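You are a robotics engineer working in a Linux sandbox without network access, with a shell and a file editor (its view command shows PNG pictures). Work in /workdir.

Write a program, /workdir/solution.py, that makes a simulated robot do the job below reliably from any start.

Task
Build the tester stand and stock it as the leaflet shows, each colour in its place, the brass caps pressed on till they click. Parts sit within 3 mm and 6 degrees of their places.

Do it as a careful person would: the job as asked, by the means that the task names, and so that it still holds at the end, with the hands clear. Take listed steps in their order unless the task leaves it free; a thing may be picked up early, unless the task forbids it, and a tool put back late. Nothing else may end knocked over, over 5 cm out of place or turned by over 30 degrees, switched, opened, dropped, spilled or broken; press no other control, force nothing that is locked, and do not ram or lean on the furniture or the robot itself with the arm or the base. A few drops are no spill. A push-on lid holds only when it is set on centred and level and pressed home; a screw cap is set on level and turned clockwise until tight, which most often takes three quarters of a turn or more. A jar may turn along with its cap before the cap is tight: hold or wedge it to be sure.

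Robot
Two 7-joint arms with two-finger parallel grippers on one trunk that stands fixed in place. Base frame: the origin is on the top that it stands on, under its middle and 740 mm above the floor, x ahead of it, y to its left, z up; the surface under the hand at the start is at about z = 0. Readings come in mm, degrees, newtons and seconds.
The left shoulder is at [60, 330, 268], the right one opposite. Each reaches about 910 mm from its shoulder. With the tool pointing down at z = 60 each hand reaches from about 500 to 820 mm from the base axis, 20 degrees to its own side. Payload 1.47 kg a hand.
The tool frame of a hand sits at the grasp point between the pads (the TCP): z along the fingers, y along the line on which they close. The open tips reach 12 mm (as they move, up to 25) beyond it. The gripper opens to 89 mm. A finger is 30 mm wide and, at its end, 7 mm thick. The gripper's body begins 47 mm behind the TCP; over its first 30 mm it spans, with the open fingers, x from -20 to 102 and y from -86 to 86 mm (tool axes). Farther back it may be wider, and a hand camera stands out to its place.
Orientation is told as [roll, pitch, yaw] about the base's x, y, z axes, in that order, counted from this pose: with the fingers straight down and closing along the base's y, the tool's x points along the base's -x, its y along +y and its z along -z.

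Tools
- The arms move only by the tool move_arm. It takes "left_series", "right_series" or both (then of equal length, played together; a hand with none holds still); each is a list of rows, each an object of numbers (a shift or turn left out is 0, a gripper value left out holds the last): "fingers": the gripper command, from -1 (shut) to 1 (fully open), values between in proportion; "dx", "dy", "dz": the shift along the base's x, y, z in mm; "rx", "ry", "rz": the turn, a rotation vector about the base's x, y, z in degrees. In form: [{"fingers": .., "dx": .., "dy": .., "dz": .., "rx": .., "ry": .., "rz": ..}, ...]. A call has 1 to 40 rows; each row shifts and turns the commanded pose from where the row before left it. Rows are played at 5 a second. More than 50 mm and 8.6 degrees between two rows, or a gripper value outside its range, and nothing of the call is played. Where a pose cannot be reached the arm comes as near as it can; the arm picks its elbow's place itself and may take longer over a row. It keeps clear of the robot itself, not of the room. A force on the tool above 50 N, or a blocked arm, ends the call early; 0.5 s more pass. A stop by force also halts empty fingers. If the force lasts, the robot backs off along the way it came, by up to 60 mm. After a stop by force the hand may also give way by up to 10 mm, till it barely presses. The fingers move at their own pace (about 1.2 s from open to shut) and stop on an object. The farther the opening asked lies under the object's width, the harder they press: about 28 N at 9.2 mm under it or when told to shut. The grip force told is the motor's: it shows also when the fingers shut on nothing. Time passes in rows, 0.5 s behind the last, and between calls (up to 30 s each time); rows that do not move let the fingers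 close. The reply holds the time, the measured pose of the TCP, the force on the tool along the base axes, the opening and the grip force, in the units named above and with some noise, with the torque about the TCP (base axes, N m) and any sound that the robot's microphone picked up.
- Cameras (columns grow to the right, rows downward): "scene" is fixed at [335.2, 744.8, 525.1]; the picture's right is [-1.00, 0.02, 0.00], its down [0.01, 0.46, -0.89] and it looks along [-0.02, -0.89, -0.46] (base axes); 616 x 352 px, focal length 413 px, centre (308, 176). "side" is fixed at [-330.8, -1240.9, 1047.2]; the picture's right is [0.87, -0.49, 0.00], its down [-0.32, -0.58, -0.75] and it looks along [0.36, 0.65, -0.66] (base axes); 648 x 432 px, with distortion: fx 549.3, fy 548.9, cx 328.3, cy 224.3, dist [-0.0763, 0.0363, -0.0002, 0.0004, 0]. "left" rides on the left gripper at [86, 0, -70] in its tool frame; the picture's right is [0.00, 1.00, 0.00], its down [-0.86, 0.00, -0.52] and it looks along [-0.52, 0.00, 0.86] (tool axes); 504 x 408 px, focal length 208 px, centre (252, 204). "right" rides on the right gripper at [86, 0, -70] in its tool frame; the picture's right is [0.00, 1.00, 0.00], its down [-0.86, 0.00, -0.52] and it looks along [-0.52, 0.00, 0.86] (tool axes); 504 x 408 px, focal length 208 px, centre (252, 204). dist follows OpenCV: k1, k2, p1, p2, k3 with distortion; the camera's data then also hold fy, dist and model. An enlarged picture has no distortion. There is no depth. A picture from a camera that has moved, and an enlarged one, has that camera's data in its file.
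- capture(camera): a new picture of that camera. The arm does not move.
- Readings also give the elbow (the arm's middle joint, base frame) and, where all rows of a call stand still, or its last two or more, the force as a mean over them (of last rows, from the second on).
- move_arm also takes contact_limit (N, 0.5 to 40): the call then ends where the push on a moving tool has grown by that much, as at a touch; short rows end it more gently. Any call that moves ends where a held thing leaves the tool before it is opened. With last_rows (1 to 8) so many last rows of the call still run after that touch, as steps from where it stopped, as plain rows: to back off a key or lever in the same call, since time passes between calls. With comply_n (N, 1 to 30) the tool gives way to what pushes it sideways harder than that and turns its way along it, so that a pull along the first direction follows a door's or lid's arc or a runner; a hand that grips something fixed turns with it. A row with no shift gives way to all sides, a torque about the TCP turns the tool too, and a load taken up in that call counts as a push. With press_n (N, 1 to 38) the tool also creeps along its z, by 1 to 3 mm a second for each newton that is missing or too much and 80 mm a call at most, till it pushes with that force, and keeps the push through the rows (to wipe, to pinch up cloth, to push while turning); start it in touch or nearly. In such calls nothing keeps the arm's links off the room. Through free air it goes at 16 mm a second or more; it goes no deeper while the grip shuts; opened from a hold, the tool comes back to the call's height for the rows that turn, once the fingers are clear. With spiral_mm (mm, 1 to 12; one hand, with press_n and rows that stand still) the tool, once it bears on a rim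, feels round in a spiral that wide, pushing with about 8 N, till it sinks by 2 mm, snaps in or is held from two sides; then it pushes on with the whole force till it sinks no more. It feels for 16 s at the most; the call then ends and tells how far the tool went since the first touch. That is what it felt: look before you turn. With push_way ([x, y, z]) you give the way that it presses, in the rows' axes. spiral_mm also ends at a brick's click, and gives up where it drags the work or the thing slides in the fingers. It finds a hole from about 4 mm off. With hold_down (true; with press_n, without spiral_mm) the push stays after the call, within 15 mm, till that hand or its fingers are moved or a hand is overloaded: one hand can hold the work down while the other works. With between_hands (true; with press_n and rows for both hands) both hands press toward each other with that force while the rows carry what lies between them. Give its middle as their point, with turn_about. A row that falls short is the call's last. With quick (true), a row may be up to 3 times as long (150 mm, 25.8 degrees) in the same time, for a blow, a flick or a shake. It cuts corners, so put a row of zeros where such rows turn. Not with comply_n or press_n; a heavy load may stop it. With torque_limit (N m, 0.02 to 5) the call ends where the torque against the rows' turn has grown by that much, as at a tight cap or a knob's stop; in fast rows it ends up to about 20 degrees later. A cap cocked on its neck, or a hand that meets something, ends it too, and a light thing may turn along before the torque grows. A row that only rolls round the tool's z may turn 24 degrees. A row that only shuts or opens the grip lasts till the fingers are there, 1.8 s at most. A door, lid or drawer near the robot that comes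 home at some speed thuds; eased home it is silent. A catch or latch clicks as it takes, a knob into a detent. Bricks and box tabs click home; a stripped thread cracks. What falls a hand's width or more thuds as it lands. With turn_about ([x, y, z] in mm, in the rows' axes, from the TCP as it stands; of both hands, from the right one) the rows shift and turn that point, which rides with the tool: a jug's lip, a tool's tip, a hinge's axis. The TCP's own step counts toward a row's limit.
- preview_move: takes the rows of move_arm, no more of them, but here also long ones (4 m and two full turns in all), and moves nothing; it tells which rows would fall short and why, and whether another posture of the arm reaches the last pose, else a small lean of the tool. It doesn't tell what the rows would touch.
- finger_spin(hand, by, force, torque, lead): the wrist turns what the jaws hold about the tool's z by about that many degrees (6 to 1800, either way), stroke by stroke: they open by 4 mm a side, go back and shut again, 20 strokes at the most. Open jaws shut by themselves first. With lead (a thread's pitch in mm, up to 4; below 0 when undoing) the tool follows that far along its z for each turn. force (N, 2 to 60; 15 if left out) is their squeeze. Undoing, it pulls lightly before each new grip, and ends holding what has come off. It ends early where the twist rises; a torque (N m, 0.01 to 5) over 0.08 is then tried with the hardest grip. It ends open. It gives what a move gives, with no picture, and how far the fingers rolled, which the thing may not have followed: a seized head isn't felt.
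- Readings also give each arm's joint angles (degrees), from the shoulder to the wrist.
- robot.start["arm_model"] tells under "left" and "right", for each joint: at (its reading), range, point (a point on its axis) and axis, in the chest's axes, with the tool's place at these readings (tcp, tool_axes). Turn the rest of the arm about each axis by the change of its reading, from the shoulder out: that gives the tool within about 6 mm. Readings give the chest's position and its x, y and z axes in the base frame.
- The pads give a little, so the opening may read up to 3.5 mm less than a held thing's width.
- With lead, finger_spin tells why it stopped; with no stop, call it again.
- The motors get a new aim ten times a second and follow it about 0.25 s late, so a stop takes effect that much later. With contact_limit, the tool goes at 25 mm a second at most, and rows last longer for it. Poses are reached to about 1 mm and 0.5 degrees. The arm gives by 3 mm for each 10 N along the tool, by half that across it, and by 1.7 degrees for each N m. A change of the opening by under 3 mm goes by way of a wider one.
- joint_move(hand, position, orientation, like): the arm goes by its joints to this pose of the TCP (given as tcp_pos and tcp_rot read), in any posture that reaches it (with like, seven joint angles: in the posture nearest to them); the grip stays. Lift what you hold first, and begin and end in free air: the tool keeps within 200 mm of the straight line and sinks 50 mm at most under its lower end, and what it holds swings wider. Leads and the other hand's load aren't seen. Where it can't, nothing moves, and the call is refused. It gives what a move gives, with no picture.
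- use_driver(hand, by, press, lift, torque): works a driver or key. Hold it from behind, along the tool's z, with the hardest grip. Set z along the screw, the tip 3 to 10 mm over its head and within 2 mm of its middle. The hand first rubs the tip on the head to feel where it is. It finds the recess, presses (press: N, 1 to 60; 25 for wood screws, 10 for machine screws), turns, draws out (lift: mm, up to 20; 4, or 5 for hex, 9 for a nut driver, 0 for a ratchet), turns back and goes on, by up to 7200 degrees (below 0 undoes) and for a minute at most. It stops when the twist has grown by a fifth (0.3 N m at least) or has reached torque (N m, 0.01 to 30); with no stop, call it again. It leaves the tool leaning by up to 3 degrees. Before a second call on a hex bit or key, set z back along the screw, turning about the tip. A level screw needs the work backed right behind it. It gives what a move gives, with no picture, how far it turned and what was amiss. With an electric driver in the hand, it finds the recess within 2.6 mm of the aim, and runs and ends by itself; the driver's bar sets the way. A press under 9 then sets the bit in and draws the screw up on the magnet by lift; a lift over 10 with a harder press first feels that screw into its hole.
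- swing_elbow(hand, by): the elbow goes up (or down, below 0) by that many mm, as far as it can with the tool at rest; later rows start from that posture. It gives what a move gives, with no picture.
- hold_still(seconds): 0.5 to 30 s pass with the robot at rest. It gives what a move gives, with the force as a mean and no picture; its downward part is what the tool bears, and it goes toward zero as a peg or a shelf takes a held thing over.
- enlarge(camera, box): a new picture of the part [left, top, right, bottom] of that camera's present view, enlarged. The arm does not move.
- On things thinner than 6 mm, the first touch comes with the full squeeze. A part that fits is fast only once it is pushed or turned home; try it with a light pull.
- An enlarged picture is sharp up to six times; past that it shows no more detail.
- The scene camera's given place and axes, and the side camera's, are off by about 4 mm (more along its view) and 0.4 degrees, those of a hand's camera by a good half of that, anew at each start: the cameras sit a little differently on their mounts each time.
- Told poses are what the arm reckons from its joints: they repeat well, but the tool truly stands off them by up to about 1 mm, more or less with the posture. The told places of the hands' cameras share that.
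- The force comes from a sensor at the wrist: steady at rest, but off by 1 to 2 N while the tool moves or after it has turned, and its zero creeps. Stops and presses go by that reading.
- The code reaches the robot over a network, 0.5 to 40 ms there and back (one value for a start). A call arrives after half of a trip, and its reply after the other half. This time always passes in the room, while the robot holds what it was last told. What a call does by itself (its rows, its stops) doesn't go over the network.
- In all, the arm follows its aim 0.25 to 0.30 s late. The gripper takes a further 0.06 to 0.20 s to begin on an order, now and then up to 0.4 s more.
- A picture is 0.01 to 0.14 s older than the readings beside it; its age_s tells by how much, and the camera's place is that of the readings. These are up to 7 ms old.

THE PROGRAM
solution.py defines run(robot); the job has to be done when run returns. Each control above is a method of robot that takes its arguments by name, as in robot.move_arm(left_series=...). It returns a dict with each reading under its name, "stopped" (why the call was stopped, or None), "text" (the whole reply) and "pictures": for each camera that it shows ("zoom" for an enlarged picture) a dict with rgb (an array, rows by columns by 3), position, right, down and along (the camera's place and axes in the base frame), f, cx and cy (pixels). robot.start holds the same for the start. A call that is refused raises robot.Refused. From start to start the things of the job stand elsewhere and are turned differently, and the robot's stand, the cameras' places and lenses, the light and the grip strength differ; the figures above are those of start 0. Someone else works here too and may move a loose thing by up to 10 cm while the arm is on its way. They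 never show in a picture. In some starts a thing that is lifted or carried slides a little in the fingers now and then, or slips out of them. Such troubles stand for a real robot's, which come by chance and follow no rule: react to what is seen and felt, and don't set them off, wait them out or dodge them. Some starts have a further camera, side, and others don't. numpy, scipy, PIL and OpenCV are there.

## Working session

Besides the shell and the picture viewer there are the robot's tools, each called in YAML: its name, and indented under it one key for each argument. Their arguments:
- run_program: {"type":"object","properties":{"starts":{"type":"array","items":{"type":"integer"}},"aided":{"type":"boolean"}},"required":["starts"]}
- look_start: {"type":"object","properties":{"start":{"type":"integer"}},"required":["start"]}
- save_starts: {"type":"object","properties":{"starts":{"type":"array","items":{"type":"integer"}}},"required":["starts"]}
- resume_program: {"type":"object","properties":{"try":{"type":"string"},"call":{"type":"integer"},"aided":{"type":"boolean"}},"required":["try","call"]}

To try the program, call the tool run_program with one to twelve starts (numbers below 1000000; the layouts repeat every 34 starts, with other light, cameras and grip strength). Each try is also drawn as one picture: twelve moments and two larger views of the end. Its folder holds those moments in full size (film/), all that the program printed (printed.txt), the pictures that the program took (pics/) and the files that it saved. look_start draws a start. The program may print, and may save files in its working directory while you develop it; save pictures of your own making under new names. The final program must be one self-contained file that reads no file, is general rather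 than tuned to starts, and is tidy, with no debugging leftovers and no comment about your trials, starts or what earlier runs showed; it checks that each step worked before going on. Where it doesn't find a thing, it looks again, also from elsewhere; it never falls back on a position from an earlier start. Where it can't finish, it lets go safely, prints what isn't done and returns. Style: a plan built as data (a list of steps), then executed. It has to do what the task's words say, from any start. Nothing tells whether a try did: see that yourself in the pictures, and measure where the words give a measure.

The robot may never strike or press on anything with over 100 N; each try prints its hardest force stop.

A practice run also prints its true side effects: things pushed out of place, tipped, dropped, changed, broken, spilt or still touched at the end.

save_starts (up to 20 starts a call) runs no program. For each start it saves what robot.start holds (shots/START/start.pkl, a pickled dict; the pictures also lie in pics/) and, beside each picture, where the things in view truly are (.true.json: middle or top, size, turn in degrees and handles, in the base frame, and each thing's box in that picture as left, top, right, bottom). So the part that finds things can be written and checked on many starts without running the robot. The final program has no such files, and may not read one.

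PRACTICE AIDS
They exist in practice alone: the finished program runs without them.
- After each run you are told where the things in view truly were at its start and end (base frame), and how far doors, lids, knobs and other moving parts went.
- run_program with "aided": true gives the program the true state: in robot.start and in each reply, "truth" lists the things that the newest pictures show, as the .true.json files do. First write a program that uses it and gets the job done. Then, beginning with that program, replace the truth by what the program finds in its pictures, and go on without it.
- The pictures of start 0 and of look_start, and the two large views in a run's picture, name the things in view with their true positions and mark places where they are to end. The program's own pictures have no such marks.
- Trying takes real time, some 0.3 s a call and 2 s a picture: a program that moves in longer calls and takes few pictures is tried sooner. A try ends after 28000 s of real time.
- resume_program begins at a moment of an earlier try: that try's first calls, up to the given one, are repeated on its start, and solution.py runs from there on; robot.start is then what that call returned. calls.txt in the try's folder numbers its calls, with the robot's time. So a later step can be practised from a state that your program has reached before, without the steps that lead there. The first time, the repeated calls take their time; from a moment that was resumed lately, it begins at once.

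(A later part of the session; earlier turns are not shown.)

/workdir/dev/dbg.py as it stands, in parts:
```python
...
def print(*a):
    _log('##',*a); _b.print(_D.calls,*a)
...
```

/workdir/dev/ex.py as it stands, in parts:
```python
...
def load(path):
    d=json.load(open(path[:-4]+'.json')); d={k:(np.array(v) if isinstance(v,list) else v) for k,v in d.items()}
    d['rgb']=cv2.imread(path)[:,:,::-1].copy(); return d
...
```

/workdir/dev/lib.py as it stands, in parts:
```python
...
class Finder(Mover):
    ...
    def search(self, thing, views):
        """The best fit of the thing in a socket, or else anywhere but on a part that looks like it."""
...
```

run_program:
  starts: [0,1,3,4,5,6,7,8,9,10,11,12]
  aided: true

```text
start 0: the program ran to its end; ended at 815 s after 527 calls; force stops 0; side effects: none; picture: runs/024_start0/film.png
truly, at the start (base frame, mm): tester stand base middle [292.0, -267.0, 13.0], turned -7.0 degrees; shelf cheek middle [235.0, -494.0, 49.0], turned -91.0 degrees; forked post middle [455.0, -499.0, 120.0], turned -91.0 degrees; shelf cheek middle [320.0, -496.0, 49.0], turned -91.0 degrees; forked post middle [456.0, -444.0, 120.0], turned -91.0 degrees; bottle shelf middle [274.0, -683.0, 16.0], turned 28.0 degrees; header sign middle [339.0, -551.0, 35.0], turned -1.0 degrees; purple serum tester middle [267.0, 249.0, 48.0], turned 44.0 degrees; purple cream tester middle [311.0, -96.0, 20.0], turned 43.0 degrees; purple name plate middle [331.0, -438.0, 26.0], turned -91.0 degrees; pink serum tester middle [337.0, 105.0, 57.0], turned -32.0 degrees; pink cream tester middle [261.0, -15.0, 29.0], turned -43.0 degrees; pink name plate middle [221.0, -435.0, 26.0], turned -91.0 degrees; green serum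 tester middle [442.0, -114.0, 48.0], turned 42.0 degrees; green cream tester middle [405.0, 253.0, 20.0], turned 35.0 degrees; green name plate middle [386.0, -439.0, 26.0], turned -91.0 degrees
truly, at the end (base frame, mm): tester stand base middle [292.0, -267.0, 13.0], turned -7.0 degrees; shelf cheek middle [164.0, -225.0, 50.0], turned -6.0 degrees; forked post middle [409.0, -210.0, 121.0], turned 173.0 degrees; shelf cheek middle [426.0, -256.0, 50.0], turned -6.0 degrees; forked post middle [191.0, -185.0, 121.0], turned -7.0 degrees; bottle shelf middle [296.0, -240.0, 80.0], turned -6.0 degrees; header sign middle [300.0, -197.0, 192.0], turned 174.0 degrees; purple serum tester middle [203.0, -230.0, 123.0], turned 109.0 degrees; purple cream tester middle [196.0, -288.0, 30.0], turned 5.0 degrees; purple name plate middle [192.0, -328.0, 27.0], turned -7.0 degrees; pink serum tester middle [265.0, -237.0, 123.0], turned 127.0 degrees; pink cream tester middle [257.0, -295.0, 30.0], turned -132.0 degrees; pink name plate middle [253.0, -335.0, 27.0], turned 174.0 degrees; green serum tester middle [327.0, -244.0, 123.0], turned -115.0 degrees; green cream tester middle [319.0, -302.0, 30.0], turned 48.0 degrees; green name plate middle [315.0, -342.0, 27.0], turned -6.0 degrees
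527 The stand is built and stocked.

start 1: the program ran to its end; ended at 869 s after 550 calls; force stops 0; side effects: none; picture: runs/024_start1/film.png
truly, at the start (base frame, mm): tester stand base middle [280.0, -220.0, 13.0], turned -90.0 degrees; shelf cheek middle [240.0, -495.0, 49.0], turned -90.0 degrees; forked post middle [460.0, -495.0, 120.0], turned -90.0 degrees; shelf cheek middle [325.0, -495.0, 49.0], turned -90.0 degrees; forked post middle [460.0, -440.0, 120.0], turned -90.0 degrees; bottle shelf middle [402.0, -681.0, 16.0], turned 14.0 degrees; header sign middle [345.0, -550.0, 35.0], turned 0.0 degrees; purple serum tester middle [117.0, 65.0, 48.0], turned -59.0 degrees; purple cream tester middle [142.0, -38.0, 20.0], turned 125.0 degrees; purple name plate middle [335.0, -437.0, 26.0], turned -90.0 degrees; pink serum tester middle [330.0, 288.0, 48.0], turned -73.0 degrees; pink cream tester middle [406.0, -26.0, 29.0], turned -19.0 degrees; pink name plate middle [225.0, -437.0, 26.0], turned -90.0 degrees; green serum tester middle [66.0, -88.0, 48.0], turned 1.0 degrees; green cream tester middle [347.0, 157.0, 29.0], turned -104.0 degrees; green name plate middle [390.0, -437.0, 26.0], turned -90.0 degrees
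truly, at the end (base frame, mm): tester stand base middle [280.0, -220.0, 13.0], turned -90.0 degrees; shelf cheek middle [306.0, -352.0, 50.0], turned -90.0 degrees; forked post middle [350.0, -330.0, 121.0], turned 90.0 degrees; shelf cheek middle [306.0, -88.0, 50.0], turned -90.0 degrees; forked post middle [350.0, -110.0, 121.0], turned -90.0 degrees; bottle shelf middle [306.0, -220.0, 80.0], turned 90.0 degrees; header sign middle [351.0, -220.0, 192.0], turned -90.0 degrees; purple serum tester middle [307.0, -126.0, 123.0], turned -131.0 degrees; purple cream tester middle [249.0, -127.0, 30.0], turned -170.0 degrees; purple name plate middle [208.0, -127.0, 27.0], turned -90.0 degrees; pink serum tester middle [307.0, -189.0, 123.0], turned 169.0 degrees; pink cream tester middle [248.0, -190.0, 30.0], turned 99.0 degrees; pink name plate middle [208.0, -189.0, 27.0], turned -90.0 degrees; green serum tester middle [307.0, -251.0, 123.0], turned -140.0 degrees; green cream tester middle [248.0, -252.0, 30.0], turned -112.0 degrees; green name plate middle [208.0, -251.0, 27.0], turned -90.0 degrees
550 The stand is built and stocked.

start 3: the program ran to its end; ended at 1087 s after 692 calls; force stops 0; side effects: none; picture: runs/024_start3/film.png
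truly, at the start (base frame, mm): tester stand base middle [222.0, -107.0, 13.0], turned -95.0 degrees; shelf cheek middle [211.0, -392.0, 49.0], turned -94.0 degrees; forked post middle [430.0, -407.0, 120.0], turned -94.0 degrees; shelf cheek middle [296.0, -398.0, 49.0], turned -94.0 degrees; forked post middle [434.0, -352.0, 120.0], turned -94.0 degrees; bottle shelf middle [215.0, -515.0, 19.0], turned -5.0 degrees; header sign middle [312.0, -454.0, 35.0], turned -4.0 degrees; purple serum tester middle [155.0, 196.0, 57.0], turned 149.0 degrees; purple cream tester middle [34.0, 167.0, 20.0], turned -25.0 degrees; purple name plate middle [310.0, -340.0, 26.0], turned -94.0 degrees; pink serum tester middle [418.0, 354.0, 15.0], turned -179.0 degrees; pink cream tester middle [377.0, -111.0, 20.0], turned -4.0 degrees; pink name plate middle [200.0, -333.0, 26.0], turned -94.0 degrees; green serum tester middle [438.0, -185.0, 48.0], turned 104.0 degrees; green cream tester middle [243.0, 174.0, 29.0], turned 143.0 degrees; green name plate middle [365.0, -344.0, 26.0], turned -94.0 degrees
truly, at the end (base frame, mm): tester stand base middle [222.0, -107.0, 13.0], turned -95.0 degrees; shelf cheek middle [237.0, -241.0, 50.0], turned 85.0 degrees; forked post middle [283.0, -223.0, 121.0], turned 85.0 degrees; shelf cheek middle [260.0, 22.0, 50.0], turned 85.0 degrees; forked post middle [302.0, -4.0, 121.0], turned 85.0 degrees; bottle shelf middle [249.0, -110.0, 80.0], turned 85.0 degrees; header sign middle [293.0, -113.0, 192.0], turned 85.0 degrees; purple serum tester middle [257.0, -18.0, 123.0], turned 164.0 degrees; purple cream tester middle [198.0, -12.0, 30.0], turned -54.0 degrees; purple name plate middle [159.0, -8.0, 27.0], turned -95.0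 degrees; pink serum tester middle [252.0, -80.0, 123.0], turned -93.0 degrees; pink cream tester middle [193.0, -73.0, 30.0], turned 140.0 degrees; pink name plate middle [153.0, -71.0, 27.0], turned 86.0 degrees; green serum tester middle [246.0, -141.0, 123.0], turned -132.0 degrees; green cream tester middle [188.0, -135.0, 30.0], turned -35.0 degrees; green name plate middle [148.0, -132.0, 27.0], turned -95.0 degrees
571 brass cap at -110 mm: the brass cap is not where it was
692 The stand is built and stocked.

start 4: the program ran to its end; ended at 908 s after 575 calls; force stops 0; side effects: none; picture: runs/024_start4/film.png
truly, at the start (base frame, mm): tester stand base middle [228.0, -71.0, 13.0], turned -92.0 degrees; shelf cheek middle [194.0, -343.0, 49.0], turned -95.0 degrees; forked post middle [413.0, -361.0, 120.0], turned -95.0 degrees; shelf cheek middle [279.0, -350.0, 49.0], turned -95.0 degrees; forked post middle [418.0, -306.0, 120.0], turned -95.0 degrees; bottle shelf middle [283.0, -575.0, 15.0], turned 21.0 degrees; header sign middle [294.0, -406.0, 35.0], turned -5.0 degrees; purple serum tester middle [274.0, 229.0, 57.0], turned 162.0 degrees; purple cream tester middle [92.0, 76.0, 20.0], turned -3.0 degrees; purple name plate middle [294.0, -293.0, 26.0], turned -95.0 degrees; pink serum tester middle [334.0, 334.0, 57.0], turned 19.0 degrees; pink cream tester middle [270.0, 304.0, 29.0], turned 79.0 degrees; pink name plate middle [184.0, -284.0, 26.0], turned -95.0 degrees; green serum tester middle [348.0, 173.0, 57.0], turned 92.0 degrees; green cream tester middle [196.0, 302.0, 29.0], turned -160.0 degrees; green name plate middle [348.0, -297.0, 26.0], turned -95.0 degrees
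truly, at the end (base frame, mm): tester stand base middle [228.0, -71.0, 13.0], turned -92.0 degrees; shelf cheek middle [251.0, -204.0, 50.0], turned -92.0 degrees; forked post middle [302.0, 36.0, 121.0], turned 88.0 degrees; shelf cheek middle [258.0, 60.0, 50.0], turned 88.0 degrees; forked post middle [295.0, -184.0, 121.0], turned -92.0 degrees; bottle shelf middle [255.0, -72.0, 80.0], turned 88.0 degrees; header sign middle [299.0, -73.0, 192.0], turned -92.0 degrees; purple serum tester middle [258.0, 20.0, 123.0], turned 95.0 degrees; purple cream tester middle [198.0, 22.0, 30.0], turned 179.0 degrees; purple name plate middle [158.0, 23.0, 27.0], turned -92.0 degrees; pink serum tester middle [256.0, -41.0, 123.0], turned -11.0 degrees; pink cream tester middle [197.0, -40.0, 30.0], turned -28.0 degrees; pink name plate middle [157.0, -38.0, 27.0], turned 89.0 degrees; green serum tester middle [254.0, -104.0, 123.0], turned 28.0 degrees; green cream tester middle [196.0, -101.0, 30.0], turned 21.0 degrees; green name plate middle [155.0, -101.0, 27.0], turned -92.0 degrees
575 The stand is built and stocked.

start 5: the program ran to its end; ended at 586 s after 296 calls; force stops 0; side effects: none; picture: runs/024_start5/film.png
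truly, at the start (base frame, mm): tester stand base middle [262.0, -122.0, 13.0], turned -90.0 degrees; shelf cheek middle [240.0, -395.0, 49.0], turned -90.0 degrees; forked post middle [460.0, -395.0, 120.0], turned -90.0 degrees; shelf cheek middle [325.0, -395.0, 49.0], turned -90.0 degrees; forked post middle [460.0, -340.0, 120.0], turned -90.0 degrees; bottle shelf middle [377.0, -566.0, 17.0], turned -24.0 degrees; header sign middle [345.0, -450.0, 35.0], turned 0.0 degrees; purple serum tester middle [328.0, 198.0, 57.0], turned 125.0 degrees; purple cream tester middle [225.0, 415.0, 20.0], turned -7.0 degrees; purple name plate middle [335.0, -337.0, 26.0], turned -90.0 degrees; pink serum tester middle [353.0, 357.0, 48.0], turned 72.0 degrees; pink cream tester middle [367.0, 95.0, 29.0], turned -115.0 degrees; pink name plate middle [225.0, -337.0, 26.0], turned -90.0 degrees; green serum tester middle [561.0, -168.0, 48.0], turned 38.0 degrees; green cream tester middle [140.0, 75.0, 20.0], turned -162.0 degrees; green name plate middle [390.0, -337.0, 26.0], turned -90.0 degrees
truly, at the end (base frame, mm): tester stand base middle [262.0, -122.0, 13.0], turned -90.0 degrees; shelf cheek middle [240.0, -395.0, 49.0], turned -90.0 degrees; forked post middle [460.0, -395.0, 120.0], turned -90.0 degrees; shelf cheek middle [287.0, 10.0, 50.0], turned -90.0 degrees; forked post middle [460.0, -340.0, 120.0], turned -90.0 degrees; bottle shelf middle [377.0, -566.0, 17.0], turned -24.0 degrees; header sign middle [345.0, -450.0, 35.0], turned 0.0 degrees; purple serum tester middle [328.0, 198.0, 57.0], turned 125.0 degrees; purple cream tester middle [225.0, 415.0, 20.0], turned -7.0 degrees; purple name plate middle [335.0, -337.0, 26.0], turned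 -90.0 degrees; pink serum tester middle [353.0, 357.0, 48.0], turned 72.0 degrees; pink cream tester middle [367.0, 95.0, 29.0], turned -115.0 degrees; pink name plate middle [225.0, -337.0, 26.0], turned -90.0 degrees; green serum tester middle [561.0, -168.0, 48.0], turned 38.0 degrees; green cream tester middle [140.0, 75.0, 20.0], turned -162.0 degrees; green name plate middle [390.0, -337.0, 26.0], turned -90.0 degrees
78 cheek at -132 mm: the cheek is not where it was
142 cheek at +132 mm: there is no way to take the part
152 cheek at +132 mm: there is no way to take the part
172 cheek at +132 mm: there is no way to take the part
197 cheek at +132 mm: there is no way to take the part
207 cheek at +132 mm: there is no way to take the part
217 cheek at +132 mm: there is no way to take the part
244 cheek at +132 mm: there is no way to take the part
254 cheek at +132 mm: there is no way to take the part
264 cheek at +132 mm: there is no way to take the part
293 cheek at +132 mm: there is no way to take the part
296 Not done: cheek at +132 mm; shelf at +0 mm; purple serum bottle at -93 mm; pink serum bottle at -31 mm; green serum bottle at +31 mm; yellow serum bottle at +93 mm; purple cream jar at -93 mm; pink cream jar at -31 mm; green cream jar at +31 mm; yellow cream jar at +93 mm; purple name plate at -93 mm; pink name plate at -31 mm; green name plate at +31 mm; yellow name plate at +93 mm; forked post at -110 mm; forked post at +110 mm; header sign at +0 mm; brass cap at -110 mm; brass cap at +110 mm

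start 6: the program ran to its end; ended at 888 s after 561 calls; force stops 0; side effects: none; picture: runs/024_start6/film.png
truly, at the start (base frame, mm): tester stand base middle [274.0, -233.0, 13.0], turned -93.0 degrees; shelf cheek middle [240.0, -495.0, 49.0], turned -90.0 degrees; forked post middle [460.0, -495.0, 120.0], turned -90.0 degrees; shelf cheek middle [325.0, -495.0, 49.0], turned -90.0 degrees; forked post middle [460.0, -440.0, 120.0], turned -90.0 degrees; bottle shelf middle [367.0, -616.0, 19.0], turned 6.0 degrees; header sign middle [345.0, -550.0, 35.0], turned 0.0 degrees; purple serum tester middle [233.0, 51.0, 57.0], turned -100.0 degrees; purple cream tester middle [137.0, 196.0, 20.0], turned 65.0 degrees; purple name plate middle [335.0, -437.0, 26.0], turned -90.0 degrees; pink serum tester middle [98.0, 126.0, 48.0], turned -89.0 degrees; pink cream tester middle [121.0, -29.0, 20.0], turned 167.0 degrees; pink name plate middle [225.0, -437.0, 26.0], turned -90.0 degrees; green serum tester middle [416.0, -166.0, 48.0], turned -36.0 degrees; green cream tester middle [302.0, 29.0, 29.0], turned -22.0 degrees; green name plate middle [390.0, -437.0, 26.0], turned -90.0 degrees
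truly, at the end (base frame, mm): tester stand base middle [274.0, -233.0, 13.0], turned -93.0 degrees; shelf cheek middle [292.0, -366.0, 50.0], turned -93.0 degrees; forked post middle [337.0, -347.0, 121.0], turned 87.0 degrees; shelf cheek middle [308.0, -102.0, 50.0], turned 87.0 degrees; forked post middle [350.0, -126.0, 121.0], turned -93.0 degrees; bottle shelf middle [300.0, -234.0, 80.0], turned -93.0 degrees; header sign middle [344.0, -236.0, 192.0], turned -93.0 degrees; purple serum tester middle [306.0, -141.0, 123.0], turned 141.0 degrees; purple cream tester middle [247.0, -137.0, 30.0], turned -114.0 degrees; purple name plate middle [207.0, -136.0, 27.0], turned -93.0 degrees; pink serum tester middle [302.0, -203.0, 123.0], turned 159.0 degrees; pink cream tester middle [243.0, -200.0, 30.0], turned -45.0 degrees; pink name plate middle [204.0, -197.0, 27.0], turned -93.0 degrees; green serum tester middle [299.0, -265.0, 123.0], turned -100.0 degrees; green cream tester middle [240.0, -261.0, 30.0], turned -21.0 degrees; green name plate middle [200.0, -259.0, 27.0], turned -93.0 degrees
280 yellow cream jar at +93 mm: the yellow cream jar is not where it was
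561 The stand is built and stocked.

start 7: the program ran to its end; ended at 1432 s after 1000 calls; force stops 0; side effects: none; picture: runs/024_start7/film.png
truly, at the start (base frame, mm): tester stand base middle [219.0, -110.0, 13.0], turned 8.0 degrees; shelf cheek middle [234.0, -394.0, 49.0], turned -91.0 degrees; forked post middle [454.0, -399.0, 120.0], turned -91.0 degrees; shelf cheek middle [319.0, -396.0, 49.0], turned -91.0 degrees; forked post middle [455.0, -344.0, 120.0], turned -91.0 degrees; bottle shelf middle [382.0, -543.0, 19.0], turned -165.0 degrees; header sign middle [338.0, -451.0, 35.0], turned -1.0 degrees; purple serum tester middle [495.0, 190.0, 39.0], turned -91.0 degrees; purple cream tester middle [357.0, 68.0, 29.0], turned 9.0 degrees; purple name plate middle [330.0, -338.0, 26.0], turned -91.0 degrees; pink serum tester middle [378.0, 135.0, 57.0], turned 76.0 degrees; pink cream tester middle [523.0, -121.0, 20.0], turned 49.0 degrees; pink name plate middle [220.0, -335.0, 26.0], turned -91.0 degrees; green serum tester middle [424.0, -18.0, 48.0], turned 121.0 degrees; green cream tester middle [343.0, 344.0, 20.0], turned 110.0 degrees; green name plate middle [385.0, -339.0, 26.0], turned -91.0 degrees
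truly, at the end (base frame, mm): tester stand base middle [219.0, -110.0, 13.0], turned 8.0 degrees; shelf cheek middle [347.0, -67.0, 50.0], turned 8.0 degrees; forked post middle [320.0, -26.0, 121.0], turned -172.0 degrees; shelf cheek middle [85.0, -103.0, 50.0], turned 8.0 degrees; forked post middle [100.0, -56.0, 121.0], turned -173.0 degrees; bottle shelf middle [216.0, -85.0, 80.0], turned 8.0 degrees; header sign middle [210.0, -41.0, 192.0], turned 8.0 degrees; purple serum tester middle [123.0, -98.0, 123.0], turned 57.0 degrees; purple cream tester middle [131.0, -154.0, 30.0], turned -51.0 degrees; purple name plate middle [137.0, -194.0, 27.0], turned -172.0 degrees; pink serum tester middle [186.0, -90.0, 123.0], turned 133.0 degrees; pink cream tester middle [193.0, -147.0, 30.0], turned -111.0 degrees; pink name plate middle [198.0, -186.0, 27.0], turned -172.0 degrees; green serum tester middle [247.0, -81.0, 123.0], turned -109.0 degrees; green cream tester middle [255.0, -138.0, 30.0], turned 15.0 degrees; green name plate middle [260.0, -177.0, 27.0], turned 8.0 degrees
561 brass cap at +110 mm: the brass cap slipped out of the fingers
691 brass cap at +110 mm: the brass cap does not go in
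708 brass cap at +110 mm: the brass cap has moved
816 brass cap at +110 mm: the forked post is not where it was
997 brass cap at +110 mm: the brass cap does not go in
1001 CAPPED

start 8: the program ran to its end; ended at 1167 s after 762 calls; force stops 0; side effects: none; picture: runs/024_start8/film.png
truly, at the start (base frame, mm): tester stand base middle [270.0, 184.0, 13.0], turned -93.0 degrees; shelf cheek middle [240.0, -95.0, 49.0], turned -90.0 degrees; forked post middle [460.0, -95.0, 120.0], turned -90.0 degrees; shelf cheek middle [325.0, -95.0, 49.0], turned -90.0 degrees; forked post middle [460.0, -40.0, 120.0], turned -90.0 degrees; bottle shelf middle [434.0, -328.0, 10.0], turned -16.0 degrees; header sign middle [345.0, -150.0, 35.0], turned 0.0 degrees; purple serum tester middle [223.0, 407.0, 57.0], turned 136.0 degrees; purple cream tester middle [141.0, 555.0, 20.0], turned 37.0 degrees; purple name plate middle [335.0, -37.0, 26.0], turned -90.0 degrees; pink serum tester middle [405.0, 202.0, 48.0], turned -149.0 degrees; pink cream tester middle [378.0, 519.0, 29.0], turned -105.0 degrees; pink name plate middle [225.0, -37.0, 26.0], turned -90.0 degrees; green serum tester middle [472.0, 678.0, 48.0], turned 175.0 degrees; green cream tester middle [237.0, 509.0, 29.0], turned 116.0 degrees; green name plate middle [390.0, -37.0, 26.0], turned -90.0 degrees
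truly, at the end (base frame, mm): tester stand base middle [270.0, 184.0, 13.0], turned -93.0 degrees; shelf cheek middle [289.0, 50.0, 50.0], turned 87.0 degrees; forked post middle [334.0, 70.0, 121.0], turned 86.0 degrees; shelf cheek middle [304.0, 314.0, 50.0], turned -93.0 degrees; forked post middle [347.0, 290.0, 121.0], turned -93.0 degrees; bottle shelf middle [297.0, 182.0, 80.0], turned -93.0 degrees; header sign middle [341.0, 180.0, 192.0], turned -93.0 degrees; purple serum tester middle [303.0, 275.0, 123.0], turned 94.0 degrees; purple cream tester middle [244.0, 278.0, 30.0], turned 93.0 degrees; purple name plate middle [204.0, 281.0, 27.0], turned -93.0 degrees; pink serum tester middle [300.0, 213.0, 123.0], turned -176.0 degrees; pink cream tester middle [240.0, 216.0, 30.0], turned 173.0 degrees; pink name plate middle [201.0, 219.0, 27.0], turned -93.0 degrees; green serum tester middle [295.0, 152.0, 123.0], turned 26.0 degrees; green cream tester middle [236.0, 154.0, 30.0], turned -63.0 degrees; green name plate middle [196.0, 158.0, 27.0], turned -93.0 degrees
203 yellow serum bottle at +93 mm: the yellow serum bottle slipped out of the fingers
263 purple cream jar at -93 mm: the purple cream jar is not where it was
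299 purple cream jar at -93 mm: the purple cream jar slipped out of the fingers
762 The stand is built and stocked.

start 9: the program ran to its end; ended at 1034 s after 634 calls; force stops 0; side effects: none; picture: runs/024_start9/film.png
truly, at the start (base frame, mm): tester stand base middle [276.0, -108.0, 13.0], turned -90.0 degrees; shelf cheek middle [240.0, -395.0, 49.0], turned -90.0 degrees; forked post middle [460.0, -395.0, 120.0], turned -90.0 degrees; shelf cheek middle [325.0, -395.0, 49.0], turned -90.0 degrees; forked post middle [460.0, -340.0, 120.0], turned -90.0 degrees; bottle shelf middle [311.0, -556.0, 17.0], turned 10.0 degrees; header sign middle [345.0, -450.0, 35.0], turned 0.0 degrees; purple serum tester middle [542.0, -120.0, 48.0], turned -170.0 degrees; purple cream tester middle [276.0, 359.0, 20.0], turned 49.0 degrees; purple name plate middle [335.0, -337.0, 26.0], turned -90.0 degrees; pink serum tester middle [364.0, 369.0, 15.0], turned -175.0 degrees; pink cream tester middle [46.0, 88.0, 20.0], turned -21.0 degrees; pink name plate middle [225.0, -337.0, 26.0], turned -90.0 degrees; green serum tester middle [317.0, 205.0, 57.0], turned -65.0 degrees; green cream tester middle [439.0, 20.0, 20.0], turned -129.0 degrees; green name plate middle [390.0, -337.0, 26.0], turned -90.0 degrees
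truly, at the end (base frame, mm): tester stand base middle [276.0, -108.0, 13.0], turned -90.0 degrees; shelf cheek middle [301.0, -240.0, 50.0], turned 90.0 degrees; forked post middle [347.0, 1.0, 121.0], turned -90.0 degrees; shelf cheek middle [303.0, 24.0, 50.0], turned 90.0 degrees; forked post middle [345.0, -219.0, 121.0], turned 89.0 degrees; bottle shelf middle [303.0, -109.0, 80.0], turned 90.0 degrees; header sign middle [346.0, -109.0, 192.0], turned -90.0 degrees; purple serum tester middle [303.0, -15.0, 123.0], turned 46.0 degrees; purple cream tester middle [245.0, -15.0, 30.0], turned -44.0 degrees; purple name plate middle [205.0, -14.0, 27.0], turned 89.0 degrees; pink serum tester middle [303.0, -77.0, 123.0], turned -111.0 degrees; pink cream tester middle [244.0, -77.0, 30.0], turned 135.0 degrees; pink name plate middle [204.0, -77.0, 27.0], turned 89.0 degrees; green serum tester middle [303.0, -140.0, 123.0], turned 53.0 degrees; green cream tester middle [243.0, -139.0, 30.0], turned 70.0 degrees; green name plate middle [203.0, -138.0, 27.0], turned -90.0 degrees
72 cheek at -132 mm: the cheek is not seen in its seat
103 cheek at -132 mm: the cheek is not where it was
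634 The stand is built and stocked.

start 10: the program ran to its end; ended at 1134 s after 702 calls; force stops 0; side effects: none; picture: runs/024_start10/film.png
truly, at the start (base frame, mm): tester stand base middle [280.0, -120.0, 13.0], turned -90.0 degrees; shelf cheek middle [249.0, -395.0, 49.0], turned -92.0 degrees; forked post middle [469.0, -401.0, 120.0], turned -92.0 degrees; shelf cheek middle [334.0, -397.0, 49.0], turned -92.0 degrees; forked post middle [470.0, -346.0, 120.0], turned -92.0 degrees; bottle shelf middle [441.0, -578.0, 17.0], turned -144.0 degrees; header sign middle [352.0, -453.0, 35.0], turned -2.0 degrees; purple serum tester middle [146.0, 35.0, 48.0], turned 159.0 degrees; purple cream tester middle [209.0, 131.0, 29.0], turned 26.0 degrees; purple name plate middle [345.0, -339.0, 26.0], turned -92.0 degrees; pink serum tester middle [406.0, 352.0, 48.0], turned -70.0 degrees; pink cream tester middle [434.0, 22.0, 20.0], turned 178.0 degrees; pink name plate middle [235.0, -337.0, 26.0], turned -92.0 degrees; green serum tester middle [417.0, -179.0, 48.0], turned 24.0 degrees; green cream tester middle [363.0, 280.0, 29.0], turned -173.0 degrees; green name plate middle [400.0, -341.0, 26.0], turned -92.0 degrees
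truly, at the end (base frame, mm): tester stand base middle [280.0, -120.0, 13.0], turned -90.0 degrees; shelf cheek middle [307.0, -252.0, 50.0], turned -90.0 degrees; forked post middle [350.0, -230.0, 121.0], turned -90.0 degrees; shelf cheek middle [306.0, 12.0, 50.0], turned 90.0 degrees; forked post middle [350.0, -10.0, 121.0], turned 90.0 degrees; bottle shelf middle [307.0, -120.0, 80.0], turned -90.0 degrees; header sign middle [350.0, -119.0, 192.0], turned -90.0 degrees; purple serum tester middle [307.0, -26.0, 123.0], turned -59.0 degrees; purple cream tester middle [248.0, -26.0, 30.0], turned -138.0 degrees; purple name plate middle [208.0, -26.0, 27.0], turned 90.0 degrees; pink serum tester middle [307.0, -89.0, 123.0], turned 75.0 degrees; pink cream tester middle [248.0, -89.0, 30.0], turned -24.0 degrees; pink name plate middle [208.0, -89.0, 27.0], turned 90.0 degrees; green serum tester middle [308.0, -151.0, 123.0], turned 145.0 degrees; green cream tester middle [247.0, -151.0, 30.0], turned -104.0 degrees; green name plate middle [208.0, -150.0, 27.0], turned -90.0 degrees
104 shelf at +0 mm: the shelf slipped out of the fingers
524 forked post at +110 mm: the forked post slipped out of the fingers
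635 brass cap at +110 mm: the brass cap slipped out of the fingers
702 The stand is built and stocked.

start 11: the program ran to its end; ended at 910 s after 567 calls; force stops 0; side effects: none; picture: runs/024_start11/film.png
truly, at the start (base frame, mm): tester stand base middle [506.0, -273.0, 13.0], turned -9.0 degrees; shelf cheek middle [237.0, -498.0, 49.0], turned -89.0 degrees; forked post middle [457.0, -494.0, 120.0], turned -89.0 degrees; shelf cheek middle [322.0, -497.0, 49.0], turned -89.0 degrees; forked post middle [456.0, -439.0, 120.0], turned -89.0 degrees; bottle shelf middle [240.0, -691.0, 15.0], turned -28.0 degrees; header sign middle [343.0, -551.0, 35.0], turned 1.0 degrees; purple serum tester middle [396.0, 86.0, 57.0], turned 14.0 degrees; purple cream tester middle [147.0, 81.0, 20.0], turned -19.0 degrees; purple name plate middle [331.0, -438.0, 26.0], turned -89.0 degrees; pink serum tester middle [485.0, 172.0, 43.0], turned -24.0 degrees; pink cream tester middle [154.0, -131.0, 20.0], turned -139.0 degrees; pink name plate middle [221.0, -441.0, 26.0], turned -89.0 degrees; green serum tester middle [249.0, 138.0, 57.0], turned -123.0 degrees; green cream tester middle [364.0, 140.0, 29.0], turned 12.0 degrees; green name plate middle [386.0, -437.0, 26.0], turned -89.0 degrees
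truly, at the end (base frame, mm): tester stand base middle [506.0, -273.0, 13.0], turned -9.0 degrees; shelf cheek middle [641.0, -268.0, 50.0], turned -9.0 degrees; forked post middle [626.0, -222.0, 121.0], turned 171.0 degrees; shelf cheek middle [380.0, -227.0, 50.0], turned 171.0 degrees; forked post middle [409.0, -187.0, 121.0], turned -8.0 degrees; bottle shelf middle [511.0, -247.0, 80.0], turned 171.0 degrees; header sign middle [518.0, -205.0, 192.0], turned 171.0 degrees; purple serum tester middle [419.0, -234.0, 123.0], turned 54.0 degrees; purple cream tester middle [409.0, -290.0, 30.0], turned 142.0 degrees; purple name plate middle [403.0, -330.0, 27.0], turned -9.0 degrees; pink serum tester middle [481.0, -242.0, 123.0], turned -130.0 degrees; pink cream tester middle [471.0, -300.0, 30.0], turned 79.0 degrees; pink name plate middle [465.0, -340.0, 27.0], turned -9.0 degrees; green serum tester middle [542.0, -252.0, 123.0], turned -129.0 degrees; green cream tester middle [531.0, -310.0, 30.0], turned -39.0 degrees; green name plate middle [526.0, -349.0, 27.0], turned -9.0 degrees
163 pink serum bottle at -31 mm: something is in the way of the pink serum bottle
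567 The stand is built and stocked.

start 12: the program ran to its end; ended at 927 s after 597 calls; force stops 0; side effects: none; picture: runs/024_start12/film.png
truly, at the start (base frame, mm): tester stand base middle [237.0, -28.0, 13.0], turned 139.0 degrees; shelf cheek middle [240.0, -295.0, 49.0], turned -90.0 degrees; forked post middle [460.0, -295.0, 120.0], turned -90.0 degrees; shelf cheek middle [325.0, -295.0, 49.0], turned -90.0 degrees; forked post middle [460.0, -240.0, 120.0], turned -90.0 degrees; bottle shelf middle [285.0, -482.0, 15.0], turned -168.0 degrees; header sign middle [345.0, -350.0, 35.0], turned 0.0 degrees; purple serum tester middle [398.0, 466.0, 48.0], turned 31.0 degrees; purple cream tester middle [208.0, 349.0, 29.0], turned -116.0 degrees; purple name plate middle [335.0, -237.0, 26.0], turned -90.0 degrees; pink serum tester middle [315.0, 279.0, 57.0], turned 172.0 degrees; pink cream tester middle [273.0, 177.0, 29.0], turned 161.0 degrees; pink name plate middle [225.0, -237.0, 26.0], turned -90.0 degrees; green serum tester middle [538.0, -19.0, 48.0], turned 112.0 degrees; green cream tester middle [282.0, 461.0, 20.0], turned -45.0 degrees; green name plate middle [390.0, -237.0, 26.0], turned -90.0 degrees
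truly, at the end (base frame, mm): tester stand base middle [237.0, -28.0, 13.0], turned 139.0 degrees; shelf cheek middle [121.0, 39.0, 50.0], turned 139.0 degrees; forked post middle [275.0, -153.0, 121.0], turned -41.0 degrees; shelf cheek middle [320.0, -134.0, 50.0], turned 139.0 degrees; forked post middle [108.0, -8.0, 121.0], turned -41.0 degrees; bottle shelf middle [221.0, -48.0, 80.0], turned -41.0 degrees; header sign middle [192.0, -81.0, 192.0], turned -41.0 degrees; purple serum tester middle [291.0, -109.0, 123.0], turned 93.0 degrees; purple cream tester middle [329.0, -65.0, 30.0], turned -53.0 degrees; purple name plate middle [355.0, -34.0, 27.0], turned 139.0 degrees; pink serum tester middle [245.0, -68.0, 123.0], turned -101.0 degrees; pink cream tester middle [281.0, -24.0, 30.0], turned -121.0 degrees; pink name plate middle [308.0, 6.0, 27.0], turned -41.0 degrees; green serum tester middle [197.0, -29.0, 123.0], turned 67.0 degrees; green cream tester middle [235.0, 17.0, 30.0], turned 29.0 degrees; green name plate middle [261.0, 47.0, 27.0], turned 139.0 degrees
597 The stand is built and stocked.
```

```bash
cd /workdir; grep -h END runs/024_start*/log.txt | tr '\n' ';'; echo; grep -E "PICK|SINK|##|EXAM|TEXT|SURV|search" runs/024_start5/log.txt | awk '$1>30 && $1<160' | cut -c1-150; awk '$1>=70 && $1<=80' runs/024_start5/log.txt | grep -E "fit cheek|play|swing" | cut -c1-150
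```

```text
 527  815 END real 1217 cpu 76; 550  869 END real 1245 cpu 78; 702 1134 END real 1495 cpu 88; 567  910 END real 1336 cpu 109; 597  927 END real 1343 cpu 78; 692 1088 END real 1472 cpu 84; 575  908 END real 1344 cpu 89; 296  586 END real 943 cpu 217; 561  888 END real 1254 cpu 81;1001 1432 END real 2148 cpu 112; 762 1167 END real 1643 cpu 110; 634 1034 END real 1437 cpu 105;
  40   99   search green serum bottle ('44/79 n488', [561.0, -168.0, 47.0], 3) 
  58  146 SURVEYED [] pinned 4 base [ 261.4 -121.9   13.2] -89.7
  66  160   search cheek ('75/80 n107', [516.0, -6.0, 22.0], 90) 
  66  160 EXAMINED cheek ([516.0, -6.0, 22.0], 90)
  75  180   search cheek ('53/87 n100', [303.0, -315.0, 47.0], 7) 
  75  180 EXAMINED cheek ([303.0, -315.0, 47.0], 7)
  75  180 PICK cheek [ 303. -315.   47.] tilt 6 left 1.0 w50 lean 22 to [287.  10.  50.] tilt 0
  78  184 ## cheek at -132 mm: the cheek is not where it was
  80  185   search cheek ('52/68 n111', [240.0, -395.0, 49.0], 1) 
 104  228   search cheek ('55/94 n465', [325.0, -395.0, 50.0], 0) 
 104  228 EXAMINED cheek ([325.0, -395.0, 50.0], 0)
 104  228 PICK cheek [ 325. -395.   50.] tilt 0 right 0.3 w50 lean 0 to [287.  10.  50.] tilt 0
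 127  263 SINK cheek at -132 mm False proud 16.9 calls 6 at [-0.2 -0.6 16.9 -0.2 -0.  -0.3]
 138  278 SINK cheek at -132 mm True proud -0.1 calls 3 at [ 0.3  1.  -0.1  0.4  0.1 -0.2]
 142  281 ## cheek at +132 mm: there is no way to take the part
 152  298   search cheek ('49/86 n147', [341.0, -9.0, 64.0], 1) 
 152  298   search green name plate ('43/15 n85', [519.0, 169.0, 85.0], 26) BAD
 152  298 EXAMINED cheek ([517.0, 9.0, 22.0], 89)
 152  298 ## cheek at +132 mm: there is no way to take the part
 154  305   search green name plate ('35/0 n57', [195.0, -92.0, 25.0], 1) BAD
  71  177   swing l [59, -4, 16, 100, 1, 84, -60] [ 168. -112.  358.] dq 4
  73  179   swing l [2, -5, 67, 104, 4, 79, 1] [ 210. -112.  317.] dq 2
  74  180   swing l [-24, -7, 90, 115, 7, 65, 19] [ 225. -111.  237.] dq 7
  75  180   fit cheek [68, 70, 72, 75] 16/95 n514 STILL [ 2.  -0.8 -0.5 -0.   0.  -0.4] BAD
  75  180   fit cheek [68, 70, 72, 75] 21/95 n553 LOOSE [-0.1 -0.1 -4.3  2.4  1.7 -1.2] BAD
  75  180   fit cheek [68, 70, 72, 75] 36/67 n26  [ 1.8  3.  -1.1  0.6  0.1  0.5] 
  75  180   fit cheek [68, 70, 72, 75] 23/2 n5  [ 0.9  2.4 -0.7  0.5 -0.5 -0.8] BAD
  75  180   fit cheek [68, 70, 72, 75] 17/68 n406  [-1.1  0.3 -2.4  1.7 -2.   1.4] BAD
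  75  180   fit cheek [68, 70, 72, 75] 18/94 n193  [ 4.9 -1.9  1.1  0.8  0.6 -0.2] BAD
  75  180   fit cheek [68, 70, 72, 75] 36/60 n110  [ 0.   0.   0.2 -0.2  0.5  1.2] 
  75  180   fit cheek [68, 70, 72, 75] 68/51 n15 STILL [ 0.1 -0.2  0.1 -0.   0.   0.4] 
  75  180   fit cheek [68, 70, 72, 75] 53/87 n100 STILL [-0.   0.1  0.   0.  -0.   0. ] 
  76  184   swing l [66, 35, 2, 86, 5, 44, -24] [ 303. -303.  144.] dq 1
  78  184   fit cheek [78] 10/7 n111 STILL [ 0.7 -0.1  0.1  0.   0.  -1.9] BAD
  78  184   fit cheek [78] 23/63 n88 LOOSE [-1.7 -7.1 -0.6  6.8 -3.2 -2. ] BAD
  78  184   fit cheek [78] 11/77 n118 STANDING [ 5.2 -0.1 -0.   0.  -0.   1.1] BAD
  79  185   play l 1 [0. 0. 0. 0. 0. 0.] w88.7 F [ 0.4 -0.3 -0.1] err [-0.2  0.3 -0.5  0.1  0.1  0.2] moved [-0.1  0.1  0.3] 
  80  185   fit cheek [80] 52/68 n111  [ 0.3  0.4  0.1 -0.8  0.1 -0.1] 
  80  185   fit cheek [80] 46/70 n98  [ 0.7  0.7  0.1 -0.1 -0.1  0.2] 
  80  185   fit cheek [80] 0/0 n0  [ 0. -0.  0.  0.  0.  0.] BAD
  80  185   fit cheek [80] 3/63 n111  [ 0.8  0.7 -0.   0.1  0.9 -0.2] BAD
  80  185   fit cheek [80] 49/69 n111 STILL [ 0.3  0.6 -0.1 -0.1  0.  -0. ] 
  80  185   fit cheek [80] 52/68 n111 LOOSE [ 0.1 -0.   0.3 -0.2  0.1  0. ] 
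  80  185   fit cheek [80] 49/69 n111 STANDING [ 0.2  0.4 -0.  -0.  -0.  -0. ] 
  80  185   fit cheek [80] 0/0 n0 STILL [ 0. -0.  0.  0.  0.  0.] BAD
  80  185   fit cheek [80] 49/69 n111 STILL [ 0.3  0.6 -0.1 -0.1  0.  -0. ] 
```

```bash
cd /workdir && grep -E "PICK|SINK|##|EXAM|TEXT" runs/024_start7/log.txt | awk '$1>500' | cut -c1-150; cat > dev/stats.py <<'E'
import sys,glob,re,collections
a=collections.defaultdict(list)
for p in sys.argv[1:]:
  for f in sorted(glob.glob(f'/workdir/runs/{p}*/log.txt')):
    for l in open(f):
        m=re.search(r'SINK (?:purple |pink |green |yellow )?(.*) at [-+]\d+ mm (True|False) proud \S+ calls (\d+)',l)
        if m: a[m[1]].append(('' if m[2]=='True' else 'F')+m[3])
for k,v in a.items(): print(k,dict(sorted(collections.Counter(v).items(),key=lambda x:(len(x[0]),x[0]))))
E
python dev/stats.py 024
```

```text
 517  813 SINK brass cap at -110 mm False proud 12.1 calls 30 at [ 0.3 -1.2 12.   0.3 -0.4  0.4]
 546  847    TEXT heard: snap
 548  849 SINK brass cap at -110 mm True proud 1.7 calls 23 at [ 0.2  0.7  1.7  0.1 -0.3  0. ]
 552  852 PICK brass cap [317. 225.  16.] tilt 0 right 0.4 w23.2 lean 0 to [319. -25. 229.] tilt 0
 561  868    TEXT heard: thud
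 561  868 ## brass cap at +110 mm: the brass cap slipped out of the fingers
 592  923 EXAMINED brass cap ([342.0, 146.0, 17.0], 3)
 592  923 PICK brass cap [342. 146.  17.] tilt 2 left 0.5 w23.2 lean 0 to [319. -25. 229.] tilt 0
 649  993 SINK brass cap at +110 mm False proud 10.4 calls 30 at [-0.3  0.3 10.3 -0.   0.3  0.6]
 688 1037 SINK brass cap at +110 mm False proud 14.7 calls 30 at [ 0.7  2.  14.7  0.3  0.3  0.9]
 691 1039 ## brass cap at +110 mm: the brass cap does not go in
 704 1060 EXAMINED brass cap ([323.0, -23.0, 240.0], 0)
 704 1060 PICK brass cap [323. -23. 240.] tilt 0 left 0.7 w23.2 lean 0 to [321. -25. 229.] tilt 0
 708 1067 ## brass cap at +110 mm: the brass cap has moved
 731 1105 PICK brass cap [323. -19. 227.] tilt 9 right 1.2 w23.2 lean 15 to [321. -25. 229.] tilt 0
 748 1129 SINK brass cap at +110 mm False proud -6.2 calls 3 at [ 4.4  0.4 -6.3  0.3  0.6 -0.2]
 793 1183 SINK brass cap at +110 mm False proud 3.3 calls 34 at [7.3 3.6 3.2 1.1 0.2 0.3]
 807 1197 SINK brass cap at +110 mm False proud -0.5 calls 5 at [ 6.2 -0.1 -0.6  1.   0.2 -0.3]
 816 1203 ## brass cap at +110 mm: the forked post is not where it was
 829 1221 PICK brass cap [ 458. -223.    7.] tilt 0 right 0.7 w23.2 lean 0 to [318. -25. 229.] tilt 0
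 875 1290 SINK brass cap at +110 mm False proud 14.5 calls 30 at [ 3.   1.  14.4 -0.1  1.  -0.4]
 914 1335 SINK brass cap at +110 mm False proud 14.4 calls 30 at [ 2.7  0.4 14.4  0.2  1.  -0.8]
 953 1379 SINK brass cap at +110 mm False proud 10.3 calls 30 at [ 1.8  0.1 10.2  0.3  0.5 -0.4]
 994 1426 SINK brass cap at +110 mm False proud 10.3 calls 30 at [ 2.  -0.9 10.2  0.1  1.  -0.6]
 997 1427 ## brass cap at +110 mm: the brass cap does not go in
1001 1432 ## CAPPED
cheek {'3': 19, '5': 4, 'F6': 1, 'F8': 1}
shelf {'3': 11}
serum bottle {'3': 43, '4': 1}
cream jar {'3': 43, '5': 1, 'F9': 1}
name plate {'3': 41, '5': 3, 'F6': 4}
forked post {'3': 19, '5': 2, '7': 1}
header sign {'4': 8, '5': 3}
brass cap {'3': 12, '7': 1, '9': 1, '11': 3, '17': 3, '23': 1, 'F3': 1, 'F5': 1, 'F30': 10, 'F31': 1, 'F34': 1}
```

```bash
cd /workdir && awk '$1<=58' runs/024_start5/log.txt | grep -E "search|mounts|SURV" | cut -c1-130; python dev/replay.py 024_start5 $(python -c "
import pickle
L=[l['n'] for l in pickle.load(open('/workdir/runs/024_start5/looks.pkl','rb'))]
print(*L[4:8],*L[20:24])")
```

```text
  24   40   search base ('55/96 n1481', [263.0, -117.0, 17.0], 1) 
  24   40   mounts 8 [0.43, 3.58, 0.78, -0.16, 0.04, 0.06] [-0.41, -2.48, 0.33, -0.19, 0.08, -0.31]
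  24   40   search leaflet ('54/89 n408', [587.0, 170.0, 127.0], 1) 
  24   40   search rack ('45/77 n603', [345.0, -431.0, 15.0], 0) 
  24   40   search board ('54/88 n544', [320.0, 186.0, 5.0], 0) 
  24   40   mounts 8 [1.15, 1.61, 2.61, 0.07, -0.07, 0.14] [-0.24, -1.0, -0.62, -0.22, 0.06, -0.34]
  24   40   search cheek ('58/80 n96', [515.0, 52.0, 18.0], 82) 
  24   40   search cheek ('43/83 n415', [196.0, -84.0, 68.0], 24) 
  24   40   search purple name plate ('56/59 n213', [334.0, -342.0, 26.0], 1) 
  24   40   search pink name plate ('64/76 n306', [223.0, -337.0, 39.0], 19) 
  24   40   search green name plate ('77/49 n111', [534.0, 177.0, 64.0], 117) 
  24   40   search yellow name plate ('62/55 n214', [279.0, -342.0, 26.0], 1) 
  24   40   search forked post ('39/88 n438', [457.0, -341.0, 124.0], 1) 
  24   40   search forked post ('37/85 n429', [458.0, -396.0, 112.0], 0) 
  24   40   search header sign ('44/70 n787', [348.0, -447.0, 43.0], 1) 
  24   40   search shelf ('56/97 n811', [376.0, -569.0, 18.0], 6) 
  24   40   search purple serum bottle ('47/54 n266', [328.0, 198.0, 52.0], 0) 
  24   40   search pink serum bottle ('33/71 n335', [354.0, 357.0, 46.0], 4) 
  24   40   search green serum bottle ('26/64 n294', [558.0, -172.0, 56.0], 5) BAD
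  24   40   search yellow serum bottle ('33/43 n369', [240.0, 358.0, 44.0], 1) 
  24   40   search purple cream jar ('38/91 n435', [224.0, 414.0, 17.0], 7) 
  24   40   search pink cream jar ('41/89 n427', [367.0, 98.0, 32.0], 2) 
  24   40   search green cream jar ('48/85 n384', [140.0, 80.0, 22.0], 2) 
  24   40   search yellow cream jar ('37/76 n451', [405.0, -10.0, 21.0], 10) 
  24   40   search brass cap ('57/81 n287', [427.0, -132.0, 8.0], 9) 
  24   40   search brass cap ('47/50 n264', [318.0, 282.0, 13.0], 4) 
  40   99   mounts 15 [2.58, 0.42, 1.59, 0.16, -0.24, 0.07] [0.1, 2.5, -0.67, -0.33, 0.03, -0.39]
  40   99   mounts 15 [2.58, 0.42, 1.59, 0.16, -0.24, 0.07] [0.1, 2.5, -0.67, -0.33, 0.03, -0.39]
  40   99   search green serum bottle ('44/79 n488', [561.0, -168.0, 47.0], 3) 
  58  146   mounts 23 [1.21, 1.37, 2.51, 0.26, -0.09, 0.05] [0.31, 2.84, -0.51, -0.3, 0.01, -0.37]
  58  146 SURVEYED [] pinned 4 base [ 261.4 -121.9   13.2] -89.7
```

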